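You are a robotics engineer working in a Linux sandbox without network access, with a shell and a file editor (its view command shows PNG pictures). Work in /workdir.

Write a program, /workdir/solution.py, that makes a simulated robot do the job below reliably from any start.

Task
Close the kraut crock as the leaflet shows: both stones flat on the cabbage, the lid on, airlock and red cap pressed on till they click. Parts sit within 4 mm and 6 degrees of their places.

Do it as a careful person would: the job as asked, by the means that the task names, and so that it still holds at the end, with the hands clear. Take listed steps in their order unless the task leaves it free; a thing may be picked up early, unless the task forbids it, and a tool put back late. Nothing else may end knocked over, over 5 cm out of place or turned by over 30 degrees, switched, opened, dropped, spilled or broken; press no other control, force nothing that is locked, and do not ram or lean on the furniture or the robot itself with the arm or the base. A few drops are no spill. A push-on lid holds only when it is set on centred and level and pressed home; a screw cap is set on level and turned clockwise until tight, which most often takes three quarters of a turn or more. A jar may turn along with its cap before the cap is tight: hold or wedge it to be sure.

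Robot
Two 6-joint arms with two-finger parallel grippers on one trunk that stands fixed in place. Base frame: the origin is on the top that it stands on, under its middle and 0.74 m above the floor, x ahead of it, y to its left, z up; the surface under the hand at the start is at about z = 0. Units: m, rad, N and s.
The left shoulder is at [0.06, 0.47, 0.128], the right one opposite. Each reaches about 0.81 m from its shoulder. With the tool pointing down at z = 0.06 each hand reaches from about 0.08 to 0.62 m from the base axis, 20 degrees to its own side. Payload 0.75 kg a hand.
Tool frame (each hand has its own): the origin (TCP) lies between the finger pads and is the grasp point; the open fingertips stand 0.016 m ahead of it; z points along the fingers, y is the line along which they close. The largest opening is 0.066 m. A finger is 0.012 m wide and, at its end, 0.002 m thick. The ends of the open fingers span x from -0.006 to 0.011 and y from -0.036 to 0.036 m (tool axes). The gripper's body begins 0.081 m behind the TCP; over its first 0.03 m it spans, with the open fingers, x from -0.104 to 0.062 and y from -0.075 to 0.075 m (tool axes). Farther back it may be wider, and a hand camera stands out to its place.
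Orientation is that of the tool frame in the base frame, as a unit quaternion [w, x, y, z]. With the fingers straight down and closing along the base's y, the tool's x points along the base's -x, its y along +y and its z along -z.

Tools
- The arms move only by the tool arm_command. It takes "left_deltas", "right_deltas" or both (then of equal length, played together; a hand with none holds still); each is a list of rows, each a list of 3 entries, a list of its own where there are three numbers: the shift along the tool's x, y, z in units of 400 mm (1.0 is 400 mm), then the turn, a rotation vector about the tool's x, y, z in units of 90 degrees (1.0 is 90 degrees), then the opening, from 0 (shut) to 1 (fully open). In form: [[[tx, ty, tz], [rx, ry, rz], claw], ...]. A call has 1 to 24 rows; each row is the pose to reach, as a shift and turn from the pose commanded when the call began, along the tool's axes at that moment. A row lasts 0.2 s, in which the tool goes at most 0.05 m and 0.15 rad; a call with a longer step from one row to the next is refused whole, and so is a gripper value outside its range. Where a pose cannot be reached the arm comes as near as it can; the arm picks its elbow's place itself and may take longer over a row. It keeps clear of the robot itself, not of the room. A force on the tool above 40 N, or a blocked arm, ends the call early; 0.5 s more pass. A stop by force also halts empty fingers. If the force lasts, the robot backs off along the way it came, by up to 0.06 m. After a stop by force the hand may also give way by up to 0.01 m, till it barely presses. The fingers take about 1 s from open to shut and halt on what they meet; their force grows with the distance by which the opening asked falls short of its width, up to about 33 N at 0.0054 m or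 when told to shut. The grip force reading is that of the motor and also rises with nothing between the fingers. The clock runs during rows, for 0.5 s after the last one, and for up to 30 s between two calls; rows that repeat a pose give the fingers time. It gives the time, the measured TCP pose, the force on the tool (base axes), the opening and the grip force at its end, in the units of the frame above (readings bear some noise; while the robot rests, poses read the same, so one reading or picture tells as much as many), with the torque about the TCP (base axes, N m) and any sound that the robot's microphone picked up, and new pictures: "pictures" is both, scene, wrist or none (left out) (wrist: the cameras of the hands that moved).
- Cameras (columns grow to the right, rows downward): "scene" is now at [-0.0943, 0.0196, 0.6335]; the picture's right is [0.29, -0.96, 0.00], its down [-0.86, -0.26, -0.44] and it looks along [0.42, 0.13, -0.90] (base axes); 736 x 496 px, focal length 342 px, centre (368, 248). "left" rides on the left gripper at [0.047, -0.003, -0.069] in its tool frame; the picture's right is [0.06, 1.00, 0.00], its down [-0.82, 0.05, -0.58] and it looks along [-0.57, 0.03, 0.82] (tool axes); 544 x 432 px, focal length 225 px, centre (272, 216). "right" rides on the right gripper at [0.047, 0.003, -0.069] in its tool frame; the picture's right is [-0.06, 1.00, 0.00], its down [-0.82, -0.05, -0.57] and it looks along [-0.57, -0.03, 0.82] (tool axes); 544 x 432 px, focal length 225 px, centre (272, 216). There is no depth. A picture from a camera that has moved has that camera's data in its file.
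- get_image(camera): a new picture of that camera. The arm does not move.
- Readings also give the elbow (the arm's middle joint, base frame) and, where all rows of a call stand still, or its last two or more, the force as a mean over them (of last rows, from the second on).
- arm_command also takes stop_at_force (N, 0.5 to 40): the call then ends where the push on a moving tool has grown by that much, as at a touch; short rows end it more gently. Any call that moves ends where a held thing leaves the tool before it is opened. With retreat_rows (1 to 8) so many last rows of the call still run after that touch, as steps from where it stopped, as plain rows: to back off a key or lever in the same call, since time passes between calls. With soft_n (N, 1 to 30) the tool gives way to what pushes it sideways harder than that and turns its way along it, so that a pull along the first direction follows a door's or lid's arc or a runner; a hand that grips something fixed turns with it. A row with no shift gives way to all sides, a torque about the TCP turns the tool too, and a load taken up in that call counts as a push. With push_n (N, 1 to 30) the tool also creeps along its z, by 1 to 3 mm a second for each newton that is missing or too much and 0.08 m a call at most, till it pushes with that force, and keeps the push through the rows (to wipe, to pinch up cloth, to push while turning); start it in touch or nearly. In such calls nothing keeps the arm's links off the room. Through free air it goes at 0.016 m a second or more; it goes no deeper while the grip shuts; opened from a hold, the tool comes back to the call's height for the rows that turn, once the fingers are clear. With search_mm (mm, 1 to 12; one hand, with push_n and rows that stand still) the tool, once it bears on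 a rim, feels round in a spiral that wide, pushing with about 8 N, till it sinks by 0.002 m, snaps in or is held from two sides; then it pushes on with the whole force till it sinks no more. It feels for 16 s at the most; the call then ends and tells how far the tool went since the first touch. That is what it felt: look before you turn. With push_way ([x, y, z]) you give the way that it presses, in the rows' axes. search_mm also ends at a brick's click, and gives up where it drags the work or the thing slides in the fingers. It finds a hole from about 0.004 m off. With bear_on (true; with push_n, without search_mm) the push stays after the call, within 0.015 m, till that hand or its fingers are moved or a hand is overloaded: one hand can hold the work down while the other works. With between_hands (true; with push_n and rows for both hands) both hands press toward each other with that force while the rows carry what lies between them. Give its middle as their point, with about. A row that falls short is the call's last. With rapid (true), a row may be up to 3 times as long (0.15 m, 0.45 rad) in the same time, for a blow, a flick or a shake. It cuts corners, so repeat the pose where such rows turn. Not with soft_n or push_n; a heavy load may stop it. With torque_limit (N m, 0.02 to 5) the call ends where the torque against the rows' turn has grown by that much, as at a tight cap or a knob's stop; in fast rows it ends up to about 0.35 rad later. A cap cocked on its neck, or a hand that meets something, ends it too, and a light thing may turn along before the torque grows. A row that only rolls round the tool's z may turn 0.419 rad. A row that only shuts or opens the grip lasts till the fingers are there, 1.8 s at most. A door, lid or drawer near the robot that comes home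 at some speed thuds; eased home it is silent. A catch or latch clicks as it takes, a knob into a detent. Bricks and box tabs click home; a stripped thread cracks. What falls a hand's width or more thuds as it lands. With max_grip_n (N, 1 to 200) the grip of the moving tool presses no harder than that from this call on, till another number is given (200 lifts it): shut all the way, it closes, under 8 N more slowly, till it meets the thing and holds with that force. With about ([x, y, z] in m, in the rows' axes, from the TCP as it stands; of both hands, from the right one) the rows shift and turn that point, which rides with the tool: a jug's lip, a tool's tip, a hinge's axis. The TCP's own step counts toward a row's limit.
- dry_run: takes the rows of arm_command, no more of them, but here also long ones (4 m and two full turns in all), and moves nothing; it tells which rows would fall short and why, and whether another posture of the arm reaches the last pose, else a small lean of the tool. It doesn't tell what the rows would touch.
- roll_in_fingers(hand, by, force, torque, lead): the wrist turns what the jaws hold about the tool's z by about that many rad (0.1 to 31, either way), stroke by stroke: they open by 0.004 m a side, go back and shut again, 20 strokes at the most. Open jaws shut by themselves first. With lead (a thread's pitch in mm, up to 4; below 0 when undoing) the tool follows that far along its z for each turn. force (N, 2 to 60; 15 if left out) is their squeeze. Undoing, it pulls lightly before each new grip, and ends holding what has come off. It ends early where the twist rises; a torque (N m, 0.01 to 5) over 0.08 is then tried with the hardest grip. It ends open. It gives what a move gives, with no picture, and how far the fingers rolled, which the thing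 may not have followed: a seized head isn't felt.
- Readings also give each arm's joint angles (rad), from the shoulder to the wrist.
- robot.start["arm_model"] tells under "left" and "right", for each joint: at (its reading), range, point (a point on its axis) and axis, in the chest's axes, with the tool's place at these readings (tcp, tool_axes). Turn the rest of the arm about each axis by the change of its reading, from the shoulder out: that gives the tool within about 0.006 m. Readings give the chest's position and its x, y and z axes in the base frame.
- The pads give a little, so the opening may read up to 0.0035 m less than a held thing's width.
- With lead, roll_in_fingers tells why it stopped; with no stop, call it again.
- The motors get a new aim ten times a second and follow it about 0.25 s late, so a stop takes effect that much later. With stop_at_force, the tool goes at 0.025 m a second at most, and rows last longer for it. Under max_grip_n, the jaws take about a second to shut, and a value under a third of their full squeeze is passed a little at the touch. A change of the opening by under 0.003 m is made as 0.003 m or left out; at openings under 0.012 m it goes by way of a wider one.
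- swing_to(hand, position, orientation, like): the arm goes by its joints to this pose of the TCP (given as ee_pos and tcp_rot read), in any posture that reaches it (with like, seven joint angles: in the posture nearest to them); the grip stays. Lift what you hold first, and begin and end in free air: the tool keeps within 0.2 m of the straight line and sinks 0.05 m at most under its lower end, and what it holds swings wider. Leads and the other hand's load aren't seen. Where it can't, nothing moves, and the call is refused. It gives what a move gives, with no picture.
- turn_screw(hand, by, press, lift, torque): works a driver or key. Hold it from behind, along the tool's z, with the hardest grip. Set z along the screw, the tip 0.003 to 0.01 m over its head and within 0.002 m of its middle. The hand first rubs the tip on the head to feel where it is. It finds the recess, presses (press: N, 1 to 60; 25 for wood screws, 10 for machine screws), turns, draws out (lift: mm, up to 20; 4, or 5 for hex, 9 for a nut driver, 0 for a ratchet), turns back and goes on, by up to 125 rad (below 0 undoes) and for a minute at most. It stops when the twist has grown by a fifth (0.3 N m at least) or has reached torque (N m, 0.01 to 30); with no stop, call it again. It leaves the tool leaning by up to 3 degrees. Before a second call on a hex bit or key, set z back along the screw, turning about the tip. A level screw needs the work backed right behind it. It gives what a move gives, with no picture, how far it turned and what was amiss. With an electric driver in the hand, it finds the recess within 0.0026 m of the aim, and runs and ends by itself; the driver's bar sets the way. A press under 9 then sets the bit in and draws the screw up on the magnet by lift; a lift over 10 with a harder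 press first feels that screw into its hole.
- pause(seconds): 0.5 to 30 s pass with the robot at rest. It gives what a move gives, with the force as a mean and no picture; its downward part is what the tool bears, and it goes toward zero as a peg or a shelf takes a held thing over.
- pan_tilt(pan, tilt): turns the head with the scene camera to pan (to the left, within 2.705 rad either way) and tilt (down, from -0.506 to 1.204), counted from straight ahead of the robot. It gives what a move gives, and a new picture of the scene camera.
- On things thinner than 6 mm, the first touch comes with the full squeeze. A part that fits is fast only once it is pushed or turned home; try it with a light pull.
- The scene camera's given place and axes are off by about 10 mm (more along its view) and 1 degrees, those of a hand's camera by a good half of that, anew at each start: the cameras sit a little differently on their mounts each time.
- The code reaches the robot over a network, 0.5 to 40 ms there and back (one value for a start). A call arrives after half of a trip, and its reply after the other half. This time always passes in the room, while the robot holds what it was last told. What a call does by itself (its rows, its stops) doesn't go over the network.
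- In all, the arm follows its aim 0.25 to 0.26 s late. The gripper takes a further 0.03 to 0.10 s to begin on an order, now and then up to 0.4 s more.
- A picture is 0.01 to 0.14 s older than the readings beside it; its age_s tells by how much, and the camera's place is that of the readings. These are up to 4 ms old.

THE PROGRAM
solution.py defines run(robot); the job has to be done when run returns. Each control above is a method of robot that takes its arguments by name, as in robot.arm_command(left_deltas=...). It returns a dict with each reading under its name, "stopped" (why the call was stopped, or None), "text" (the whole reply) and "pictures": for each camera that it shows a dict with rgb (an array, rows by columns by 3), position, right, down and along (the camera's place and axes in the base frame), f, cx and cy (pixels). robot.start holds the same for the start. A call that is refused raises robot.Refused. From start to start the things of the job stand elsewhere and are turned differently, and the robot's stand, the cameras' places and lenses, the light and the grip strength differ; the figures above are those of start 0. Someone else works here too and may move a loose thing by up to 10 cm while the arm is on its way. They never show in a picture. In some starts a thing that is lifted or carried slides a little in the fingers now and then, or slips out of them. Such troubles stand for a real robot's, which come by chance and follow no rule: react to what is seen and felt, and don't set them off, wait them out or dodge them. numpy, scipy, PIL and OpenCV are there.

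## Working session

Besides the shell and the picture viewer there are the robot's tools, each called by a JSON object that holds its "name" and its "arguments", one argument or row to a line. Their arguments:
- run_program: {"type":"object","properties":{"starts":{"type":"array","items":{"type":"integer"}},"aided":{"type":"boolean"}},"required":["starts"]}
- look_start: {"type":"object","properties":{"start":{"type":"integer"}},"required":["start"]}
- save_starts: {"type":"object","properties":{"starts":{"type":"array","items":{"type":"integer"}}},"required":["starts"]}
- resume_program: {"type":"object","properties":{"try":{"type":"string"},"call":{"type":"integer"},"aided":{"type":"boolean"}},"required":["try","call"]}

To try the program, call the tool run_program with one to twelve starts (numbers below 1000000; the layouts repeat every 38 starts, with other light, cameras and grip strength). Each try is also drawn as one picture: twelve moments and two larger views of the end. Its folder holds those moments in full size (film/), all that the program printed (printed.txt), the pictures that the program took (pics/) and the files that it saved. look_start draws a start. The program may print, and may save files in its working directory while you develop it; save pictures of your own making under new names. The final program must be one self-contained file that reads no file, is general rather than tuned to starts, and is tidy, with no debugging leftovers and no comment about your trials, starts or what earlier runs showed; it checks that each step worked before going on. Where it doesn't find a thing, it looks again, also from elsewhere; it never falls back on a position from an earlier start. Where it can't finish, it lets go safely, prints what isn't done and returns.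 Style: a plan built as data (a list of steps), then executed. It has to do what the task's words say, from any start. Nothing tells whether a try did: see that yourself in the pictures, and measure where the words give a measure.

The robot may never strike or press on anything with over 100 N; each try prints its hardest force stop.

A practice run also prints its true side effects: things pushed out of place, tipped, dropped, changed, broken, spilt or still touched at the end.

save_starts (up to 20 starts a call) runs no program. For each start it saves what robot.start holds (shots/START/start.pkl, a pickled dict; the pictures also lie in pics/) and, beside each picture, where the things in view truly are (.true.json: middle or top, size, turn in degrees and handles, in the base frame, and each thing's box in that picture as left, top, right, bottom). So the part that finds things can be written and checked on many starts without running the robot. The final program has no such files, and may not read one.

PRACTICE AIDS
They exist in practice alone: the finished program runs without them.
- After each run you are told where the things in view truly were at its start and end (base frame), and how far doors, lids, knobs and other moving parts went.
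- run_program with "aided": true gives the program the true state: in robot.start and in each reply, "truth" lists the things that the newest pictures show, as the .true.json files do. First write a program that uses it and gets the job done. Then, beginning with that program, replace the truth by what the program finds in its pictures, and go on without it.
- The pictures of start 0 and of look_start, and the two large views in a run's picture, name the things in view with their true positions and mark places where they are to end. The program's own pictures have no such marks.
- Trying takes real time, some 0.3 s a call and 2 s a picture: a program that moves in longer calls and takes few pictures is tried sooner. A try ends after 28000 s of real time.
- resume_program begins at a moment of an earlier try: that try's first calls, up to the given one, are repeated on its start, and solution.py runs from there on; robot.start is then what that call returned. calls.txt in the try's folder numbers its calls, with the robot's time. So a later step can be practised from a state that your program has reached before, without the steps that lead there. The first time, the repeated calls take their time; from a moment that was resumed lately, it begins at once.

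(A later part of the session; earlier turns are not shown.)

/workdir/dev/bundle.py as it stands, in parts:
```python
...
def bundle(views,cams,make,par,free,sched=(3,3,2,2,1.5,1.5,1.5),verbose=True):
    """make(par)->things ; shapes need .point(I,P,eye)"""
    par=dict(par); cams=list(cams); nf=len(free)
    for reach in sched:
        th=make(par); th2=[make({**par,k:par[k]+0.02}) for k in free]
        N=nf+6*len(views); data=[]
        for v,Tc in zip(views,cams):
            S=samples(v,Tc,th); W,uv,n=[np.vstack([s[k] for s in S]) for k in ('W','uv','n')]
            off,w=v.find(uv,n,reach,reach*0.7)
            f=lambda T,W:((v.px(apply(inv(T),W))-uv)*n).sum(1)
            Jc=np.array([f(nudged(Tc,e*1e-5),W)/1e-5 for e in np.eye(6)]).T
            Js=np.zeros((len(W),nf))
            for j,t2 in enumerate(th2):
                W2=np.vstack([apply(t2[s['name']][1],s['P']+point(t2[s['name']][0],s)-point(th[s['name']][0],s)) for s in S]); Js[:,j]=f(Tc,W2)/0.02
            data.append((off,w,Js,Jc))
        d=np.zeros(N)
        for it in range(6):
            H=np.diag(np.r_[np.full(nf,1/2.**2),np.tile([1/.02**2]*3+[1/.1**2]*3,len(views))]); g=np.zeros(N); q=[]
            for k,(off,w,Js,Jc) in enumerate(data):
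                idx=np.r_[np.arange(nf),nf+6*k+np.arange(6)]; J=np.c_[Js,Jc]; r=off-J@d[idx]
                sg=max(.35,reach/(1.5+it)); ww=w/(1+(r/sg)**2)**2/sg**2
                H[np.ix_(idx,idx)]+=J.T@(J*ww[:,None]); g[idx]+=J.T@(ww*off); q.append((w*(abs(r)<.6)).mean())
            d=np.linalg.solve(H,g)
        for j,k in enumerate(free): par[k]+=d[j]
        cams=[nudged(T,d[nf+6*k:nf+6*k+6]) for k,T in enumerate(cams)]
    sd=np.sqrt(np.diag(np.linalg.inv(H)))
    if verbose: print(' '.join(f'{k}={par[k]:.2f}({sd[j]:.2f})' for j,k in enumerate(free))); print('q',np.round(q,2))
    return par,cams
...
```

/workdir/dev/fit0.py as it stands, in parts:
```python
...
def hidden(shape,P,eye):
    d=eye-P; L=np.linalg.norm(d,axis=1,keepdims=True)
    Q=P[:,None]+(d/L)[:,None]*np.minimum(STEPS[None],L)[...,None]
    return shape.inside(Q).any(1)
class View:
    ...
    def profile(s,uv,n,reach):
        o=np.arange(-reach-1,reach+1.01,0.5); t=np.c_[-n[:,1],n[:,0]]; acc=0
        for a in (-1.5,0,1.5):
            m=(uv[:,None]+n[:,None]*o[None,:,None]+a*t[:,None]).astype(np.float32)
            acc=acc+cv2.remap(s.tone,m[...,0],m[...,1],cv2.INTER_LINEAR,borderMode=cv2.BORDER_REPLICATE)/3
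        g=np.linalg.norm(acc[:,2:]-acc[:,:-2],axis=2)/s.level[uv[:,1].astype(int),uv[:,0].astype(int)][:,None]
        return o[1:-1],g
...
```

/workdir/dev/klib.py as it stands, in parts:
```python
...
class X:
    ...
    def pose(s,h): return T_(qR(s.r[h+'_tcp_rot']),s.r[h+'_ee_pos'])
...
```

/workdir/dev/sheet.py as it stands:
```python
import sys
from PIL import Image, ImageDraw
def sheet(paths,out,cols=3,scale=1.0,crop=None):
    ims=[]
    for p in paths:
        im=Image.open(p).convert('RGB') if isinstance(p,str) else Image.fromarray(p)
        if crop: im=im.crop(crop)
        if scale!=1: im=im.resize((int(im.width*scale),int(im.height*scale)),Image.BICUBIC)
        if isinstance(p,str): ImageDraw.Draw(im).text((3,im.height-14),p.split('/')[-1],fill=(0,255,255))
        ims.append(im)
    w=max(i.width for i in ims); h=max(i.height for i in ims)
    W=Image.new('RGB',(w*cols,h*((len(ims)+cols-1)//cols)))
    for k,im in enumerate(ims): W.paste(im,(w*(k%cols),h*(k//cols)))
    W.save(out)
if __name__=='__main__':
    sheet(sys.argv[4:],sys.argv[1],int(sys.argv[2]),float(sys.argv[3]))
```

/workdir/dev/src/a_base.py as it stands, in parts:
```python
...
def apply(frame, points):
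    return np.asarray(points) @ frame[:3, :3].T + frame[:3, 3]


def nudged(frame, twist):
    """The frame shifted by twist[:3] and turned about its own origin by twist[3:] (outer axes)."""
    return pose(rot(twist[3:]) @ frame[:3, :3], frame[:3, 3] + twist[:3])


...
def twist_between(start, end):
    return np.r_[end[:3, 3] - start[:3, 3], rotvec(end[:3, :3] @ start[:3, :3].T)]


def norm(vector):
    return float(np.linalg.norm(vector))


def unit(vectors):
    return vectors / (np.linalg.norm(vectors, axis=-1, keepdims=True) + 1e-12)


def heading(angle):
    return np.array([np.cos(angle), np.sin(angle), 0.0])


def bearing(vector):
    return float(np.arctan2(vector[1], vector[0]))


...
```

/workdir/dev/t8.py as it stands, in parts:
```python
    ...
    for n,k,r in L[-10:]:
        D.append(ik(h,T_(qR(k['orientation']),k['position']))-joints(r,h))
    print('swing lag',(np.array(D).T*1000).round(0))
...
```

```bash
cd /workdir/dev
cat > src/b_shapes.py <<'EOF'

# ---------------------------------------------------------------- shapes of the parts

def stroke(start, end, count):
    """Points and directions along a straight edge."""
    share = (np.arange(count)[:, None] + 0.5) / count
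    return start + share * (end - start), np.tile(unit(end - start), (count, 1))


def joined(pieces):
    return np.vstack([piece[0] for piece in pieces]), np.vstack([piece[1] for piece in pieces])


class Turned:
    """A body of revolution about z, from its (radius, height) profile in millimetres."""

    CELL = 0.25 * MM

    def __init__(self, profile, rings, walls):
        self.profile, self.rings, self.walls = np.array(profile, float) * MM, rings, walls
        cells = self.profile / self.CELL + [0, 4]
        grid = np.zeros((int(cells[:, 1].max()) + 6, int(cells[:, 0].max()) + 6), np.uint8)
        cv2.fillPoly(grid, [np.round(cells * 16).astype(np.int32)], 1, shift=4)
        self.grid = cv2.erode(grid, np.ones((3, 3), np.uint8)) > 0

    def contains(self, points):
        row = np.clip(points[..., 2] / self.CELL + 4.5, 0, self.grid.shape[0] - 1)
        column = np.minimum(np.hypot(points[..., 0], points[..., 1]) / self.CELL + 0.5, self.grid.shape[1] - 1)
        return self.grid[row.astype(int), column.astype(int)]

    def edges(self, eye, spacing):
        pieces = []
        for radius, height in self.profile[self.rings]:
            count = int(np.clip(2 * np.pi * radius / spacing, 14, 110))
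            angle = np.arange(count) * 2 * np.pi / count
            pieces.append((np.c_[radius * np.cos(angle), radius * np.sin(angle), np.full(count, height)],
                           np.c_[-np.sin(angle), np.cos(angle), np.zeros(count)]))
        for wall in self.walls:
            (r0, z0), (r1, z1) = self.profile[wall:wall + 2]
            cosine = (r0 + (r1 - r0) * (eye[2] - z0) / (z1 - z0)) / max(norm(eye[:2]), 1e-9)
            for side in (1, -1) if abs(cosine) < 1 else ():
                out = heading(bearing(eye) + side * np.arccos(cosine))
                count = int(np.clip(abs(z1 - z0) / spacing, 2, 30))
                pieces.append(stroke(out * r0 + EZ * z0, out * r1 + EZ * z1, count))
        return joined(pieces)


class Stone:
    """A half disc with a handle; the origin is the middle of its circle, on its underside."""

    RADIUS, FLAT, THICK = 67.7 * MM, 2.2 * MM, 15.5 * MM
    HANDLE_LOW = np.array([-21.0, 21.0, 16.0]) * MM
    HANDLE_HIGH = np.array([21.0, 35.0, 33.5]) * MM

    def contains(self, points):
        skin = 0.3 * MM
        disc = ((np.hypot(points[..., 0], points[..., 1]) < self.RADIUS - skin) & (points[..., 1] > self.FLAT + skin)
                & (points[..., 2] > 0) & (points[..., 2] < self.THICK - skin))
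        return disc | ((points > self.HANDLE_LOW + skin) & (points < self.HANDLE_HIGH - skin)).all(-1)

    def edges(self, eye, spacing):
        first = np.arcsin(self.FLAT / self.RADIUS)
        corner = np.array([self.RADIUS * np.cos(first), self.FLAT, 0])
        angle = np.linspace(first + 0.04, np.pi - first - 0.04, int(np.clip(0.2 / spacing, 20, 70)))
        pieces = []
        for height in (0, self.THICK):
            ring = np.c_[np.cos(angle), np.sin(angle), 0 * angle]
            pieces.append((ring * self.RADIUS + EZ * height, np.cross(EZ, ring)))
            pieces.append(stroke(corner + EZ * height, corner * [-1, 1, 1] + EZ * height, len(angle) * 2 // 3))
        (x0, y0, _), (x1, y1, top) = self.HANDLE_LOW, self.HANDLE_HIGH
        box = np.array([(x0, y0, top), (x1, y0, top), (x1, y1, top), (x0, y1, top)])
        for start, end in zip(box, np.roll(box, 1, 0)):
            pieces.append(stroke(start, end, int(np.clip(norm(end - start) / spacing, 2, 12))))
        return joined(pieces)


class Fingers:
    """The outline of both fingers at one opening, in the tool's frame."""

    TIP_NEAR, TIP_FAR = np.array([7.83, 0, 16]) * MM, np.array([-2.13, 0, 16]) * MM
    BACK_START, BACK_END = np.array([7.83, 1.59, 16]) * MM, np.array([14.02, 15.4, -15]) * MM
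    PAD_END = np.array([-22.24, 5.56, -40]) * MM

    def __init__(self, opening):
        self.opening = opening

    def on(self, side, point):
        return (point + EY * self.opening / 2) * [1, side, 1]

    def contains(self, points):
        return np.zeros(points.shape[:-1], bool)

    def edges(self, eye, spacing):
        lines = ((self.BACK_START, self.BACK_END, 24), (self.TIP_NEAR, self.TIP_FAR, 8),
                 (self.TIP_FAR, self.PAD_END, 28))
        pieces = [stroke(self.on(side, a), self.on(side, b), count) for a, b, count in lines for side in (1, -1)]
        return joined([(points[1:-1], ways[1:-1]) for points, ways in pieces])

    def shadow(self, sight, tool):
        """The part of the picture that the fingers hide; tool is their frame as the camera has it."""
        mask = np.zeros(sight.rgb.shape[:2], np.uint8)
        knee = self.BACK_START + 1.6 * (self.BACK_END - self.BACK_START)
        heel = self.TIP_FAR + 1.35 * (self.PAD_END - self.TIP_FAR)
        for side in (1, -1):
            corners = [knee + EY * 0.1, knee, self.BACK_START, self.TIP_NEAR, self.TIP_FAR, heel, heel + EY * 0.1]
            outline = sight.pixels(apply(tool, [self.on(side, corner) for corner in corners]))
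            cv2.fillPoly(mask, [np.round(outline).astype(np.int32)], 1)
        return cv2.dilate(mask, np.ones((11, 11), np.uint8)) > 0


CROCK = Turned([(0, 0), (75, 0), (79, 4), (79, 123), (77, 125), (73, 125), (71, 123), (71, 71), (0, 71)],
               rings=[2, 3, 4, 5, 6, 7], walls=[2])
LID = Turned([(0, 0), (69, 0), (69, 8), (79, 8), (79, 11), (76, 15), (19.75, 21), (19.75, 35.9), (17.8, 37.8),
              (10.35, 37.8), (10.35, 39), (6.3, 39), (4.7, 37.5), (4.7, 20), (0, 20)],
             rings=[4, 5, 6, 7, 8, 10, 11, 12], walls=[6])
AIRLOCK = Turned([(0, 0), (3, 0), (4.5, 3), (4.5, 21), (10, 21), (16, 27), (16, 49.5), (16, 50.5), (16, 76), (0, 76)],
                 rings=[1, 6, 7, 8], walls=[1, 2, 4, 5, 7])
CAP = Turned([(0, 0), (19.5, 0), (19.5, 12.5), (18.3, 14), (0, 14)], rings=[1, 3], walls=[1])
STONE = Stone()

EOF
cat > src/c_fit.py <<'EOF'

# ---------------------------------------------------------------- fitting a shape to a picture

RAY_STEPS = np.r_[np.geomspace(0.6, 8, 10), np.arange(10, 260, 3.0)] * MM
WAYS = 8


def camera_frame(picture):
    left, _, right = np.linalg.svd(np.array([picture['right'], picture['down'], picture['along']]).T)
    return pose(left @ right, picture['position'])


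def sample(image, pixels):
    pixels = pixels.astype(np.float32)
    return cv2.remap(image, pixels[..., 0], pixels[..., 1], cv2.INTER_LINEAR, borderMode=cv2.BORDER_REPLICATE)


class Sight:
    """One picture with its lens, its edges and the part of it that is hidden."""

    def __init__(self, picture, darks_only=False):
        self.rgb = np.asarray(picture['rgb'])
        self.focal, self.middle = picture['f'], np.array([picture['cx'], picture['cy']]) - 0.5
        self.told = camera_frame(picture)
        self.smooth = cv2.GaussianBlur(self.rgb.astype(np.float32), (0, 0), 0.7)
        red, green, blue = cv2.split(self.smooth)
        grey = (red + green + blue) / 3
        self.level = cv2.GaussianBlur(grey, (0, 0), 4) + 40
        self.tone = np.dstack([grey, 1.2 * (red - green), green - blue])
        if darks_only:
            self.tone = np.dstack([0.3 * np.clip(red, 45, 190), 0 * red, 0 * red])
        self.hidden = np.zeros(grey.shape, bool)
        self._ridges = {}

    def pixels(self, points):
        return self.middle + self.focal * points[..., :2] / np.maximum(points[..., 2:], 1e-3)

    def shows(self, pixels):
        rows, columns = self.hidden.shape
        inside = ((pixels > 3) & (pixels < [columns - 4, rows - 4])).all(-1)
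        inside[inside] = ~self.hidden[pixels[inside][:, 1].astype(int), pixels[inside][:, 0].astype(int)]
        return inside

    def _thin_edges(self):
        gx, gy = (cv2.Sobel(self.tone, -1, *order, scale=1 / 8) for order in ((1, 0), (0, 1)))
        xx, yy, xy = (cv2.GaussianBlur(product.sum(2), (0, 0), 0.6) for product in (gx * gx, gy * gy, gx * gy))
        angle = 0.5 * np.arctan2(2 * xy, xx - yy)
        strength = np.sqrt(np.hypot(xx - yy, 2 * xy))
        grid = np.dstack(np.meshgrid(np.arange(angle.shape[1]), np.arange(angle.shape[0])))
        across = np.dstack([np.cos(angle), np.sin(angle)])
        crest = strength >= np.maximum(sample(strength, grid + across), sample(strength, grid - across))
        weight = crest * np.tanh(np.maximum(strength / self.level - 0.01, 0) / 0.05)
        return [(weight * np.maximum(np.cos(2 * (angle - way * np.pi / WAYS)), 0) ** 6).astype(np.float32)
                for way in range(WAYS)]

    def ridges(self, blur):
        """How near an edge of each direction lies to each pixel, from 0 to 1."""
        if 0 not in self._ridges:
            self._ridges[0] = self._thin_edges()
        if blur not in self._ridges:
            maps = np.tanh(np.array([cv2.GaussianBlur(thin, (0, 0), blur) for thin in self._ridges[0]]) * 3 * blur)
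            maps[:, self.hidden] = maps[:, [0, -1]] = maps[:, :, [0, -1]] = 0.25
            self._ridges[blur] = maps
        return self._ridges[blur]

    def nearest_edges(self, pixels, normals, reach):
        """For each point, the offset along its normal to the edge there, and how clear that edge is."""
        steps = np.arange(-reach - 1, reach + 1.01, 0.5)
        line = pixels[:, None] + normals[:, None] * steps[None, :, None]
        along = (normals[:, ::-1] * [-1.5, 1.5])[:, None]
        tones = sum(sample(self.tone, line + side * along) for side in (-1, 0, 1)) / 3
        slope = np.linalg.norm(tones[:, 2:] - tones[:, :-2], axis=2) / sample(self.level, pixels[:, None])
        peak = (slope[:, 1:-1] > slope[:, :-2]) & (slope[:, 1:-1] >= slope[:, 2:])
        merit = peak * np.tanh(slope[:, 1:-1] / 0.1) * np.exp(-(steps[2:-2] / reach) ** 2)
        best = merit.argmax(1)
        before, top, after = (slope[np.arange(len(best)), best + k] for k in range(3))
        offset = steps[best + 2] + 0.25 * np.clip((before - after) / (before - 2 * top + after - 1e-9), -1, 1)
        return offset, peak.any(1) * np.clip((top - 0.012) / 0.04, 0, 1)


def unscreened(points, screens):
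    """Which points (camera frame) no screen hides; screens are (shape, frame) pairs."""
    length = np.linalg.norm(points, axis=1, keepdims=True)
    rays = points[:, None] * (1 - np.minimum(RAY_STEPS / length, 1))[..., None]
    clear = np.ones(len(points), bool)
    for shape, frame in screens:
        clear &= ~shape.contains(apply(inv(frame), rays)).any(1)
    return clear


class Outline:
    """The edge points of a shape that a camera can see, and how a twist of the shape moves them."""

    def __init__(self, sight, shape, frame, screens, margin=0):
        points, ways = shape.edges(inv(frame)[:3, 3], 5 * max(frame[2, 3], 0.07) / sight.focal)
        points, ways = apply(frame, points), ways @ frame[:3, :3].T
        pixels = sight.pixels(points)
        keep = (abs(pixels - sight.middle) < sight.middle + margin).all(1) if margin else sight.shows(pixels)
        keep &= points[:, 2] > 0.02
        keep[keep] = unscreened(points[keep], [(shape, frame), *screens])
        self.points, self.pixels = points[keep], pixels[keep]
        self.normals = unit(sight.pixels(self.points + 1e-4 * ways[keep]) - self.pixels)[:, ::-1] * [1, -1]
        self.levers = self.points - frame[:3, 3]
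        depth = self.points[:, 2:]
        slant = -(self.normals * self.points[:, :2]).sum(1, keepdims=True) / depth
        push = np.hstack([self.normals, slant]) * sight.focal / depth
        self.jacobian = np.hstack([push, np.cross(self.levers, push)])

    def scores(self, sight, twists, blur):
        pick = slice(None, None, 1 + len(self.points) // 160)
        moves = np.concatenate([np.broadcast_to(np.eye(3)[:, None], (3, len(self.points[pick]), 3)),
                                np.cross(np.eye(3)[:, None], self.levers[pick])]).reshape(6, -1)
        points = self.points[pick] + (twists @ moves).reshape(len(twists), -1, 3)
        ridges = sight.ridges(blur)
        column, row = np.clip(sight.pixels(points) + 0.5, 0, np.array(ridges.shape[:0:-1]) - 1).astype(int).T
        way = np.round(np.arctan2(self.normals[pick, 1], self.normals[pick, 0]) * WAYS / np.pi).astype(int) % WAYS
        return ridges[way[:, None], row, column].mean(0)


class Match:
    """A fitted frame, the share of the outline that lies on edges, and what the edges tell about the twist."""

    def __init__(self, frame, quality=0.0, count=0, information=None, pull=None):
        self.frame, self.quality, self.count, self.information, self.pull = frame, quality, count, information, pull


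def root(covariance):
    values, vectors = np.linalg.eigh(covariance)
    return vectors * np.sqrt(np.maximum(values, 0))


def polish(sight, shape, frame, guess, stiffness, screens):
    for reach in (3, 2, 1.5, 1.5):
        outline = Outline(sight, shape, frame, screens)
        if len(outline.points) < 12:
            return Match(frame)
        offset, clarity = sight.nearest_edges(outline.pixels, outline.normals, reach)
        trust = 1 / (0.35 ** 2 * max(1, len(offset) / 40))
        step = np.zeros(6)
        for scale in (reach, reach / 1.5, reach / 2, reach / 2):
            weight = clarity * trust / (1 + ((offset - outline.jacobian @ step) / scale) ** 2) ** 2
            information = outline.jacobian.T @ (outline.jacobian * weight[:, None])
            pull = outline.jacobian.T @ (weight * offset)
            step = np.linalg.solve(information + stiffness, pull + stiffness @ twist_between(frame, guess))
        frame = nudged(frame, step)
    quality = np.mean(np.sqrt(clarity) * np.exp(-((offset - outline.jacobian @ step) / 0.9) ** 2))
    return Match(frame, quality, len(offset), information, pull - information @ step)


def fit(sight, shape, guess, spread, screens=()):
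    """The frame of the shape (camera axes) near guess, whose twist has the covariance spread."""
    random = np.random.default_rng(0)
    spread = spread + np.diag([(0.1 * MM) ** 2] * 3 + [(0.05 * DEG) ** 2] * 3)
    stiffness = np.linalg.inv(spread)
    outline = Outline(sight, shape, guess, screens, margin=15)
    if len(outline.points) < 12:
        return Match(guess)
    motion = outline.jacobian.T @ outline.jacobian / len(outline.points)
    play = np.sqrt(np.trace(motion @ spread))
    blurs = [blur for blur in (6, 4, 2.5, 1.5) if blur < play / 1.5] + [1]

    def merit(twists, blur):
        return outline.scores(sight, twists, blur) - 0.006 * ((twists @ stiffness) * twists).sum(1)

    twists = random.normal(size=(int(np.clip(400 * play, 400, 6000)), 6)) @ root(spread).T * 1.3
    twists = twists[np.argsort(-merit(twists, blurs[0]))]
    seeds = []
    while len(seeds) < 10 and len(twists):
        seeds.append(twists[0])
        apart = twists - twists[0]
        twists = twists[((apart @ motion) * apart).sum(1) > (1.2 * blurs[0]) ** 2]
    seeds = np.array(seeds)
    for blur in np.repeat(blurs, 3):
        steps = random.normal(size=(80, 6)) @ root(np.linalg.inv(2 * stiffness + 5 * motion / blur ** 2)).T
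        trials = seeds[:, None] + steps * np.linspace(0, 1.5, 80)[:, None]
        merits = merit(trials.reshape(-1, 6), blur).reshape(len(seeds), -1)
        seeds = trials[np.arange(len(seeds)), merits.argmax(1)]
    matches = [polish(sight, shape, nudged(guess, seed), guess, stiffness, screens)
               for seed in seeds[np.argsort(-merits.max(1))[:3]]]

    def worth(match):
        twist = twist_between(guess, match.frame)
        return match.quality - 0.004 * twist @ stiffness @ twist

    return max(matches, key=worth)

EOF
cat > load.py <<'EOF'
import glob,pickle,time,sys
for _f in sorted(glob.glob('/workdir/dev/src/*.py')): exec(compile(open(_f).read(),_f,'exec'))
from sheet import sheet
np.set_printoptions(linewidth=200,suppress=True,precision=3)
U6=np.array([MM]*3+[DEG]*3)
def qR(q): return Rotation.from_quat([q[1],q[2],q[3],q[0]]).as_matrix()
def told_tool(r,h): return pose(qR(r[h+'_tcp_rot']),r[h+'_ee_pos'])
def draw(sight,items,c=None,half=None,size=500):
    M=np.array([[1.,0,0],[0,1,0]]); im=sight.rgb.copy()
    if c is not None:
        s=size/(2*half); M=np.array([[s,0,size/2-s*c[0]],[0,s,size/2-s*c[1]]]); im=cv2.warpAffine(im,M,(size,size),flags=cv2.INTER_CUBIC)
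    for k,(sh,fr) in enumerate(items):
        o=Outline(sight,sh,fr,[x for j,x in enumerate(items) if j!=k])
        for u,v in o.pixels@M[:,:2].T+M[:,2]: cv2.circle(im,(int(round(u)),int(round(v))),1,(0,255,255) if k%2==0 else (0,80,255),-1)
    return im
def camspread(frame,st,sr):
    G=np.eye(6); p=frame[:3,3]; G[:3,3:]=np.array([[0,p[2],-p[1]],[-p[2],0,p[0]],[p[1],-p[0],0]])
    return G@np.diag([st**2]*3+[sr**2]*3)@G.T
EOF
cat > t9.py <<'EOF'
from load import *
old=pickle.load(open('mounts.pkl','rb')); ims=[]; E=[]; t=time.time()
for s in range(38):
    d=pickle.load(open(f'../shots/{s}/start.pkl','rb'))
    for h in ('left','right'):
        si=Sight(d['pictures'][h],True); g=inv(si.told)@told_tool(d,h); F=Fingers(d[h+'_opening'])
        m=fit(si,F,g,camspread(g,5*MM,.5*DEG))
        e=twist_between(inv(g),inv(m.frame))/U6; E.append(np.r_[e,m.quality])
        if m.quality<.7 or s in(0,2,5,7): print(s,h,e.round(1),round(m.quality,2),(twist_between(old[s,h],inv(m.frame))/U6).round(1))
        if m.quality<.7 and len(ims)<5 or s==37 and h=='left':
            im=draw(si,[(F,m.frame)]); im[F.shadow(si,m.frame),2]+=50; ims.append(im)
print((time.time()-t)/76,np.mean(E,0),np.std(E,0))
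sheet(ims,'/tmp/a.png',3)
EOF
python3 t9.py
```

```text
0 left [ 3.8 -3.9 -2.5  0.1  0.3 -0.4] 0.9 [ 0.2 -0.2 -0.2 -0.1 -0.1 -0.1]
0 right [-3.3 -2.6 10.2  0.7  0.3  0.5] 0.82 [-0.2  0.2 -0.4  0.   0.2  0.1]
2 left [ 0.7 -2.4 -0.4 -0.  -0.   0.1] 0.9 [ 0.1 -0.2 -0.2 -0.1 -0.  -0.1]
2 right [-7.4  2.8  9.7 -0.4  0.1  0.3] 0.95 [ 0.   2.6  0.5  1.2 -0.6  1.5]
5 left [ 1.8 -1.4 -1.1  0.5 -0.5 -0.4] 0.97 [-0.1  0.  -0.   0.   0.   0. ]
5 right [-0.4 -4.6  0.4 -0.   0.1  0.2] 0.96 [-0.2  0.2 -0.4  0.1  0.2  0.1]
7 left [ 3.8  1.6 -7.1  0.1 -0.3 -0.2] 0.92 [-0.  -0.2 -0.3 -0.1  0.1 -0.1]
7 right [-0.8  6.2 10.3  0.2  0.5  0.4] 0.92 [-0.   0.3 -0.   0.1 -0.   0.1]
0.1788784798822905 [ 0.492  0.007  0.023  0.044 -0.024  0.037  0.904] [4.464 3.276 5.837 0.348 0.36  0.369 0.056]
```

View /tmp/a.png

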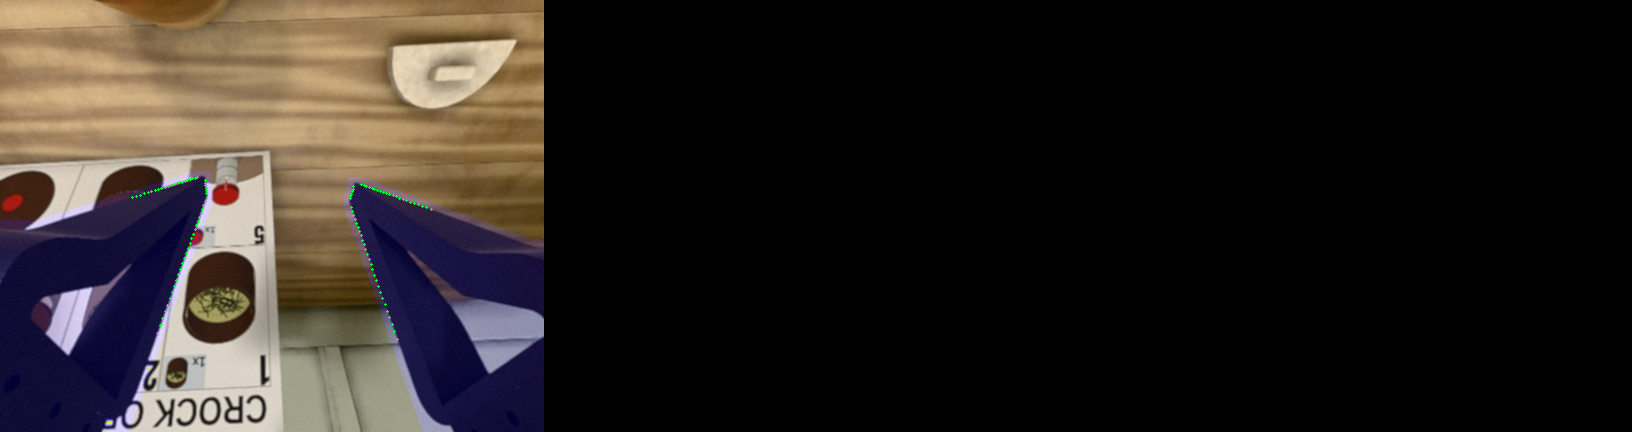

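```bash
cd /workdir/dev && cat >> load.py <<'EOF'
def mount_of(r,h):
    si=Sight(r['pictures'][h],True); g=inv(si.told)@told_tool(r,h)
    return fit(si,Fingers(r[h+'_opening']),g,camspread(g,5*MM,.45*DEG)).frame
def hand_sight(r,h,tool):
    si=Sight(r['pictures'][h]); si.hidden=Fingers(r[h+'_opening']).shadow(si,tool); return si
def true_frame(t):
    c=np.array(t['centre']); y=t['yaw']*DEG; n=t['name']
    if n=='weight stone':
        R=rot(EZ*(y+np.pi/2+STONE_FLIP)); return pose(R,c-R@[0,.035,0]-EZ*.017)
    if n=='airlock':
        a=-heading(y); R=np.array([np.cross(EZ,a),EZ,a]).T; return pose(R,c-a*.038)
    return pose(None,[c[0],c[1],t['foot_top_z'][0]])
STONE_FLIP=0
def shape_bundle(obs,make,par,sched=(2.5,2,1.5,1.5,1.5),fixed=()):
    """obs: list of [sight,frame]"""
    free=[k for k in par if k not in fixed]; nf=len(free); par=dict(par)
    for reach in sched:
        sh=make(par); sh2=[make({**par,k:par[k]+.002}) for k in free]; H=np.eye(nf)/1.5**2; g=np.zeros(nf); keep=[]; Q=[]
        for ob in obs:
            si,fr=ob; o=Outline(si,sh,fr,[]); eye=inv(fr)[:3,3]; sp=5*max(fr[2,3],.07)/si.focal
            A=apply(fr,sh.edges(eye,sp)[0]); idx=[int(np.argmin(np.abs(A-p).sum(1))) for p in o.points]
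            Js=np.zeros((len(idx),nf))
            for j,s2 in enumerate(sh2):
                B=apply(fr,s2.edges(eye,sp)[0])
                if len(B)==len(A): Js[:,j]=((si.pixels(B[idx])-o.pixels)*o.normals).sum(1)/.002
            Js[abs(Js)>20]=0
            off,cl=si.nearest_edges(o.pixels,o.normals,reach); w=cl/(1+(off/(reach/1.5))**2)**2/.35**2; Q.append(np.mean(np.sqrt(cl)*np.exp(-(off/.9)**2)))
            Jp=o.jacobian; Hp=np.linalg.inv(Jp.T@(Jp*w[:,None])+np.diag([1e4]*3+[1e3]*3)); C=Js.T@(Jp*w[:,None])
            H+=Js.T@(Js*w[:,None])-C@Hp@C.T; gp=Jp.T@(w*off); g+=Js.T@(w*off)-C@Hp@gp; keep.append((Hp,C,gp))
        d=np.linalg.solve(H,g)
        for j,k in enumerate(free): par[k]+=d[j]
        for ob,(Hp,C,gp) in zip(obs,keep): ob[1]=nudged(ob[1],Hp@(gp-C.T@d))
    sd=np.sqrt(np.diag(np.linalg.inv(H)))
    print(' '.join(f'{k}={par[k]:.2f}({sd[j]:.2f})' for j,k in enumerate(free)),'q',np.round(np.percentile(Q,[0,25,50,100]),2))
    return par
EOF
cat > t10.py <<'EOF'
from load import *
import load
L=pickle.load(open('../runs/005_start0/log.pkl','rb'))
tool={h:mount_of(L[0][2],h) for h in ('left','right')}
def guess(r,h,t): return tool[h]@inv(told_tool(r,h))@true_frame(t)
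def obs_of(name,ids,h,shape,which=0):
    out=[]
    for i in ids:
        r=L[i][2]; t=[t for t in r['truth'] if t['name']==name][which]; si=hand_sight(r,h,tool[h]); g=guess(r,h,t)
        m=fit(si,shape,g,camspread(g,6*MM,2*DEG)); out.append([si,m.frame]); print(round(m.quality,2),end=' ')
    return out
ims=[]
def mkA(p): return Turned([(0,0),(p['r0'],0),(p['rs'],p['z1']),(p['rs'],p['z2']),(p['r3'],p['z2']),(16,p['z4']),(16,p['zr']-p['hr']),(16,p['zr']+p['hr']),(16,76),(0,76)],[1,4,5,6,7,8],[1,2,4,5,7])
pa=dict(r0=3,rs=4.5,z1=4,z2=21,r3=10,z4=27,zr=51,hr=.5)
ob=obs_of('airlock',[14,15,16,17,18,19,20],'right',mkA(pa))
for k in range(2): pa=shape_bundle(ob,mkA,pa)
ims+=[draw(si,[(mkA(pa),f)],si.pixels(apply(f,[0,0,.038])),115) for si,f in (ob[1],ob[2],ob[3])]
def mkC(p): return Turned([(0,0),(19.5,0),(19.5,p['z1']),(p['r'],p['z2']),(0,p['z2'])],[1,2,3],[1])
pc=dict(z1=12.5,r=18.3,z2=14)
ob=obs_of('airlock cap',[22,15,14,18],'right',mkC(pc)); pc=shape_bundle(ob,mkC,pc)
ims+=[draw(si,[(mkC(pc),f)],si.pixels(apply(f,[0,0,.007])),50) for si,f in ob[:1]]
def mkS(p):
    s=Stone(); s.RADIUS=p['R']*MM; s.FLAT=p['F']*MM; s.THICK=p['T']*MM; s.HANDLE_LOW=np.array([-p['hx'],p['y0'],p['T']])*MM; s.HANDLE_HIGH=np.array([p['hx'],p['y1'],p['hz']])*MM; return s
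ps=dict(R=67.7,F=2.2,T=15.5,hx=21,y0=21,y1=35,hz=33.5)
ob=obs_of('weight stone',[24,25,27,34],'left',mkS(ps))+obs_of('weight stone',[24,34],'left',mkS(ps),1)+obs_of('weight stone',[5],'right',mkS(ps))
for k in range(2): ps=shape_bundle(ob,mkS,ps,fixed=('R',))
ims+=[draw(si,[(mkS(ps),f)],si.pixels(apply(f,[0,.03,.016])),hh) for (si,f),hh in ((ob[1],120),(ob[4],90))]
sheet(ims,'/tmp/a.png',3)
EOF
python3 t10.py
```

```text
0.66 0.56 0.55 0.57 0.63 0.56 0.63 r0=3.42(0.04) rs=4.47(0.02) z1=3.27(0.20) z2=19.63(0.04) r3=10.83(0.04) z4=24.58(0.04) zr=49.45(0.03) hr=0.74(0.01) q [0.73 0.83 0.84 0.88]
r0=3.48(0.04) rs=4.46(0.02) z1=3.19(0.21) z2=19.51(0.04) r3=10.81(0.05) z4=24.46(0.04) zr=49.37(0.03) hr=0.74(0.01) q [0.72 0.83 0.85 0.88]
0.73 0.78 0.82 0.78 z1=13.20(0.10) r=19.48(0.04) z2=13.22(0.10) q [0.89 0.91 0.92 0.95]
0.2 0.15 0.19 0.21 0.25 0.17 0.38 F=2.24(0.35) T=15.60(0.38) hx=21.16(0.21) y0=19.59(0.38) y1=34.46(0.44) hz=35.43(0.62) q [0.15 0.17 0.2  0.41]
F=2.41(0.36) T=15.62(0.37) hx=21.21(0.21) y0=19.85(0.39) y1=34.64(0.44) hz=35.45(0.63) q [0.15 0.19 0.2  0.41]
```

View /tmp/a.png

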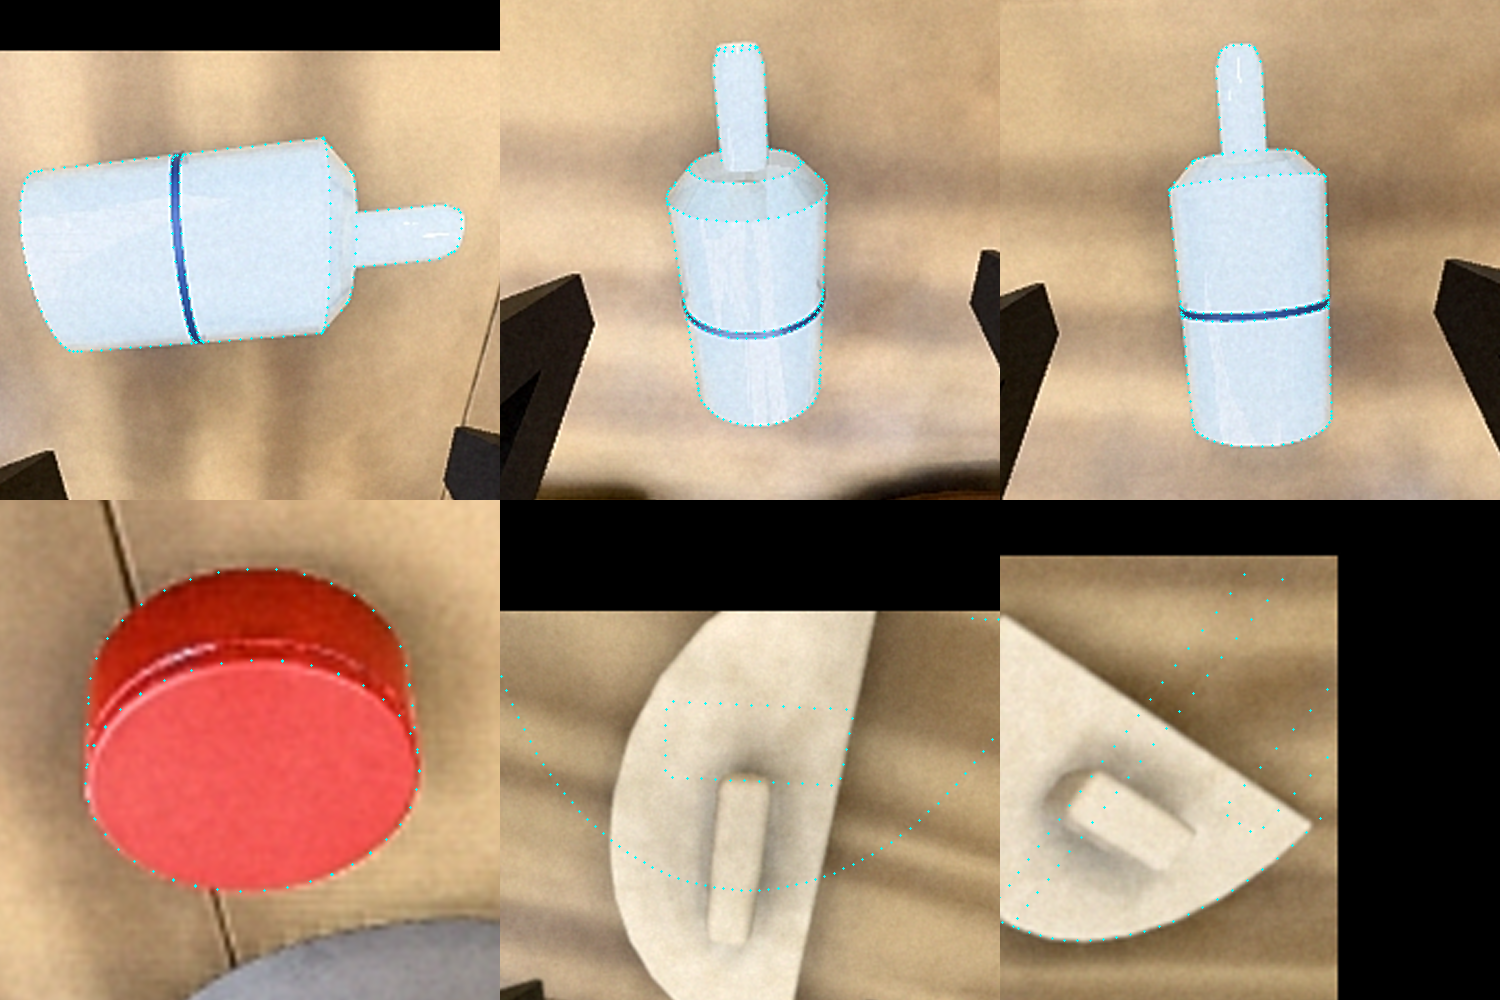

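```bash
cd /workdir/dev && sed -i 's/STONE_FLIP=0/STONE_FLIP=-np.pi\/2/' load.py && cat > t11.py <<'EOF'
from load import *
SH={'kraut crock':CROCK,'crock lid':LID,'weight stone':STONE}
out=[]
for run in ('005_start0','006_start0','006_start2','006_start5','006_start7'):
    L=pickle.load(open(f'../runs/{run}/log.pkl','rb'))
    tool={h:mount_of(L[0][2],h) for h in ('left','right')}
    for i,(n,k,r) in enumerate(L):
        for h in ('left','right'):
            if h not in r['pictures'] or r[h+'_opening']<.06: continue
            si=hand_sight(r,h,tool[h]); C=tool[h]@inv(told_tool(r,h))
            things=[(t['name'],SH[t['name']],true_frame(t)) for t in r['truth'] if t['name'] in SH]
            for name,sh,W in things:
                g=C@W; scr=[(s2,C@W2) for n2,s2,W2 in things if W2 is not W and n2=='kraut crock']
                if norm(g[:3,3])>.42 or len(Outline(si,sh,g,scr).points)<50: continue
                m=fit(si,sh,g,camspread(g,6*MM,2*DEG),scr)
                out.append(dict(run=run,i=i,h=h,name=name,W=W,m=m,tool=tool[h],told=told_tool(r,h),q=np.delete(r[h+'_joint angles'],2)))
    print(run,len(out),flush=True)
for n in SH: print(n,np.percentile([o['m'].quality for o in out if o['name']==n],[0,5,25,50,75,100]))
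pickle.dump([{**o,'m':o['m'].__dict__} for o in out],open('fits.pkl','wb'))
EOF
time python3 t11.py; cat > t12.py <<'EOF'
from load import *
F=pickle.load(open('fits.pkl','rb')); Ls={}
def obs(name,qmin,n=45):
    c=sorted([f for f in F if f['name']==name and f['m']['quality']>qmin],key=lambda f:norm(f['m']['frame'][:3,3]))[:n]; out=[]
    for f in c:
        if f['run'] not in Ls: Ls[f['run']]=pickle.load(open(f"../runs/{f['run']}/log.pkl",'rb'))
        out.append([hand_sight(Ls[f['run']][f['i']][2],f['h'],f['tool']),f['m']['frame']])
    return out
def mkS(p):
    s=Stone(); s.RADIUS=p['R']*MM; s.FLAT=p['F']*MM; s.THICK=p['T']*MM; s.HANDLE_LOW=np.array([-p['hx'],p['y0'],p['T']])*MM; s.HANDLE_HIGH=np.array([p['hx'],p['y1'],p['hz']])*MM; return s
ps=dict(R=67.7,F=2.2,T=15.5,hx=21,y0=21,y1=35,hz=33.5); ob=obs('weight stone',.45)
for k in range(3): ps=shape_bundle(ob,mkS,ps,fixed=('R',))
ims=[draw(si,[(mkS(ps),f)],si.pixels(apply(f,[0,.03,.016])),20/norm(f[:3,3])) for si,f in ob[0:36:6]]
sheet(ims,'/tmp/a.png',3); del ob
def mkK(p): return Turned([(0,0),(75,0),(79,p['zb']),(79,p['z1']),(p['r2'],125),(p['r3'],125),(p['ri'],p['z4']),(p['rc'],p['zc']),(0,p['zc'])],[2,3,4,5,6,7],[2])
ob=obs('kraut crock',.55); pk=dict(zb=4,z1=123,r2=77,r3=73,ri=71,z4=123,rc=71,zc=71)
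for k in range(2): pk=shape_bundle(ob,mkK,pk)
def mkL(p): return Turned([(0,0),(69,0),(69,8),(79,8),(79,p['ze2']),(p['re1'],p['ze1']),(p['rk0'],p['zk0']),(p['rk'],p['zk1']),(p['rt'],p['zt']),(p['rg'],p['zt']),(p['rg'],39),(p['rc'],39),(p['rh'],p['zh']),(p['rh'],20),(0,20)],[4,5,6,7,8,10,11,12],[6])
ob=obs('crock lid',.55); pl=dict(ze2=11,re1=76,ze1=15,rk0=19.75,rk=19.75,zk0=21,zk1=35.9,rt=17.8,zt=37.8,rg=10.35,rc=6.3,rh=4.7,zh=37.5)
for k in range(2): pl=shape_bundle(ob,mkL,pl)
EOF
time python3 t12.py
```

```text
005_start0 36
006_start0 129
006_start2 220
006_start5 284
006_start7 349
kraut crock [0.576 0.643 0.713 0.758 0.792 0.91 ]
crock lid [0.578 0.677 0.756 0.805 0.895 0.985]
weight stone [0.614 0.652 0.698 0.756 0.825 0.923]
F=2.24(0.05) T=13.15(0.07) hx=20.98(0.04) y0=23.30(0.05) y1=36.23(0.05) hz=29.40(0.11) q [0.66 0.8  0.87 0.95]
F=2.21(0.05) T=13.13(0.07) hx=20.98(0.04) y0=23.57(0.05) y1=36.34(0.05) hz=29.50(0.11) q [0.68 0.81 0.88 0.96]
F=2.21(0.05) T=13.11(0.07) hx=20.98(0.04) y0=23.59(0.05) y1=36.36(0.05) hz=29.51(0.11) q [0.69 0.81 0.88 0.96]
zb=5.58(0.06) z1=122.81(0.01) r2=77.06(0.01) r3=72.91(0.01) ri=71.06(0.01) z4=122.76(0.01) rc=70.42(0.02) zc=72.02(0.03) q [0.53 0.77 0.8  0.88]
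zb=5.62(0.06) z1=122.81(0.01) r2=77.06(0.01) r3=72.91(0.01) ri=71.06(0.01) z4=122.76(0.01) rc=70.37(0.02) zc=72.08(0.03) q [0.53 0.77 0.8  0.88]
ze2=10.81(0.04) re1=76.12(0.01) ze1=15.04(0.03) rk0=19.68(0.03) rk=19.75(0.01) zk0=20.96(0.06) zk1=35.81(0.03) rt=17.83(0.01) zt=37.88(0.03) rg=10.39(0.01) rc=5.46(0.03) rh=4.58(0.02) zh=37.61(0.04) q [0.73 0.78 0.81 0.99]
ze2=11.18(0.04) re1=76.13(0.01) ze1=15.45(0.04) rk0=19.65(0.03) rk=19.76(0.01) zk0=21.29(0.06) zk1=36.17(0.04) rt=17.84(0.01) zt=38.26(0.03) rg=10.44(0.01) rc=4.61(0.02) rh=4.62(0.02) zh=37.94(0.05) q [0.74 0.81 0.84 0.99]
real	1m4.675s
user	2m5.444s
sys	0m2.485s

real	0m12.290s
user	0m11.819s
sys	0m0.660s
```

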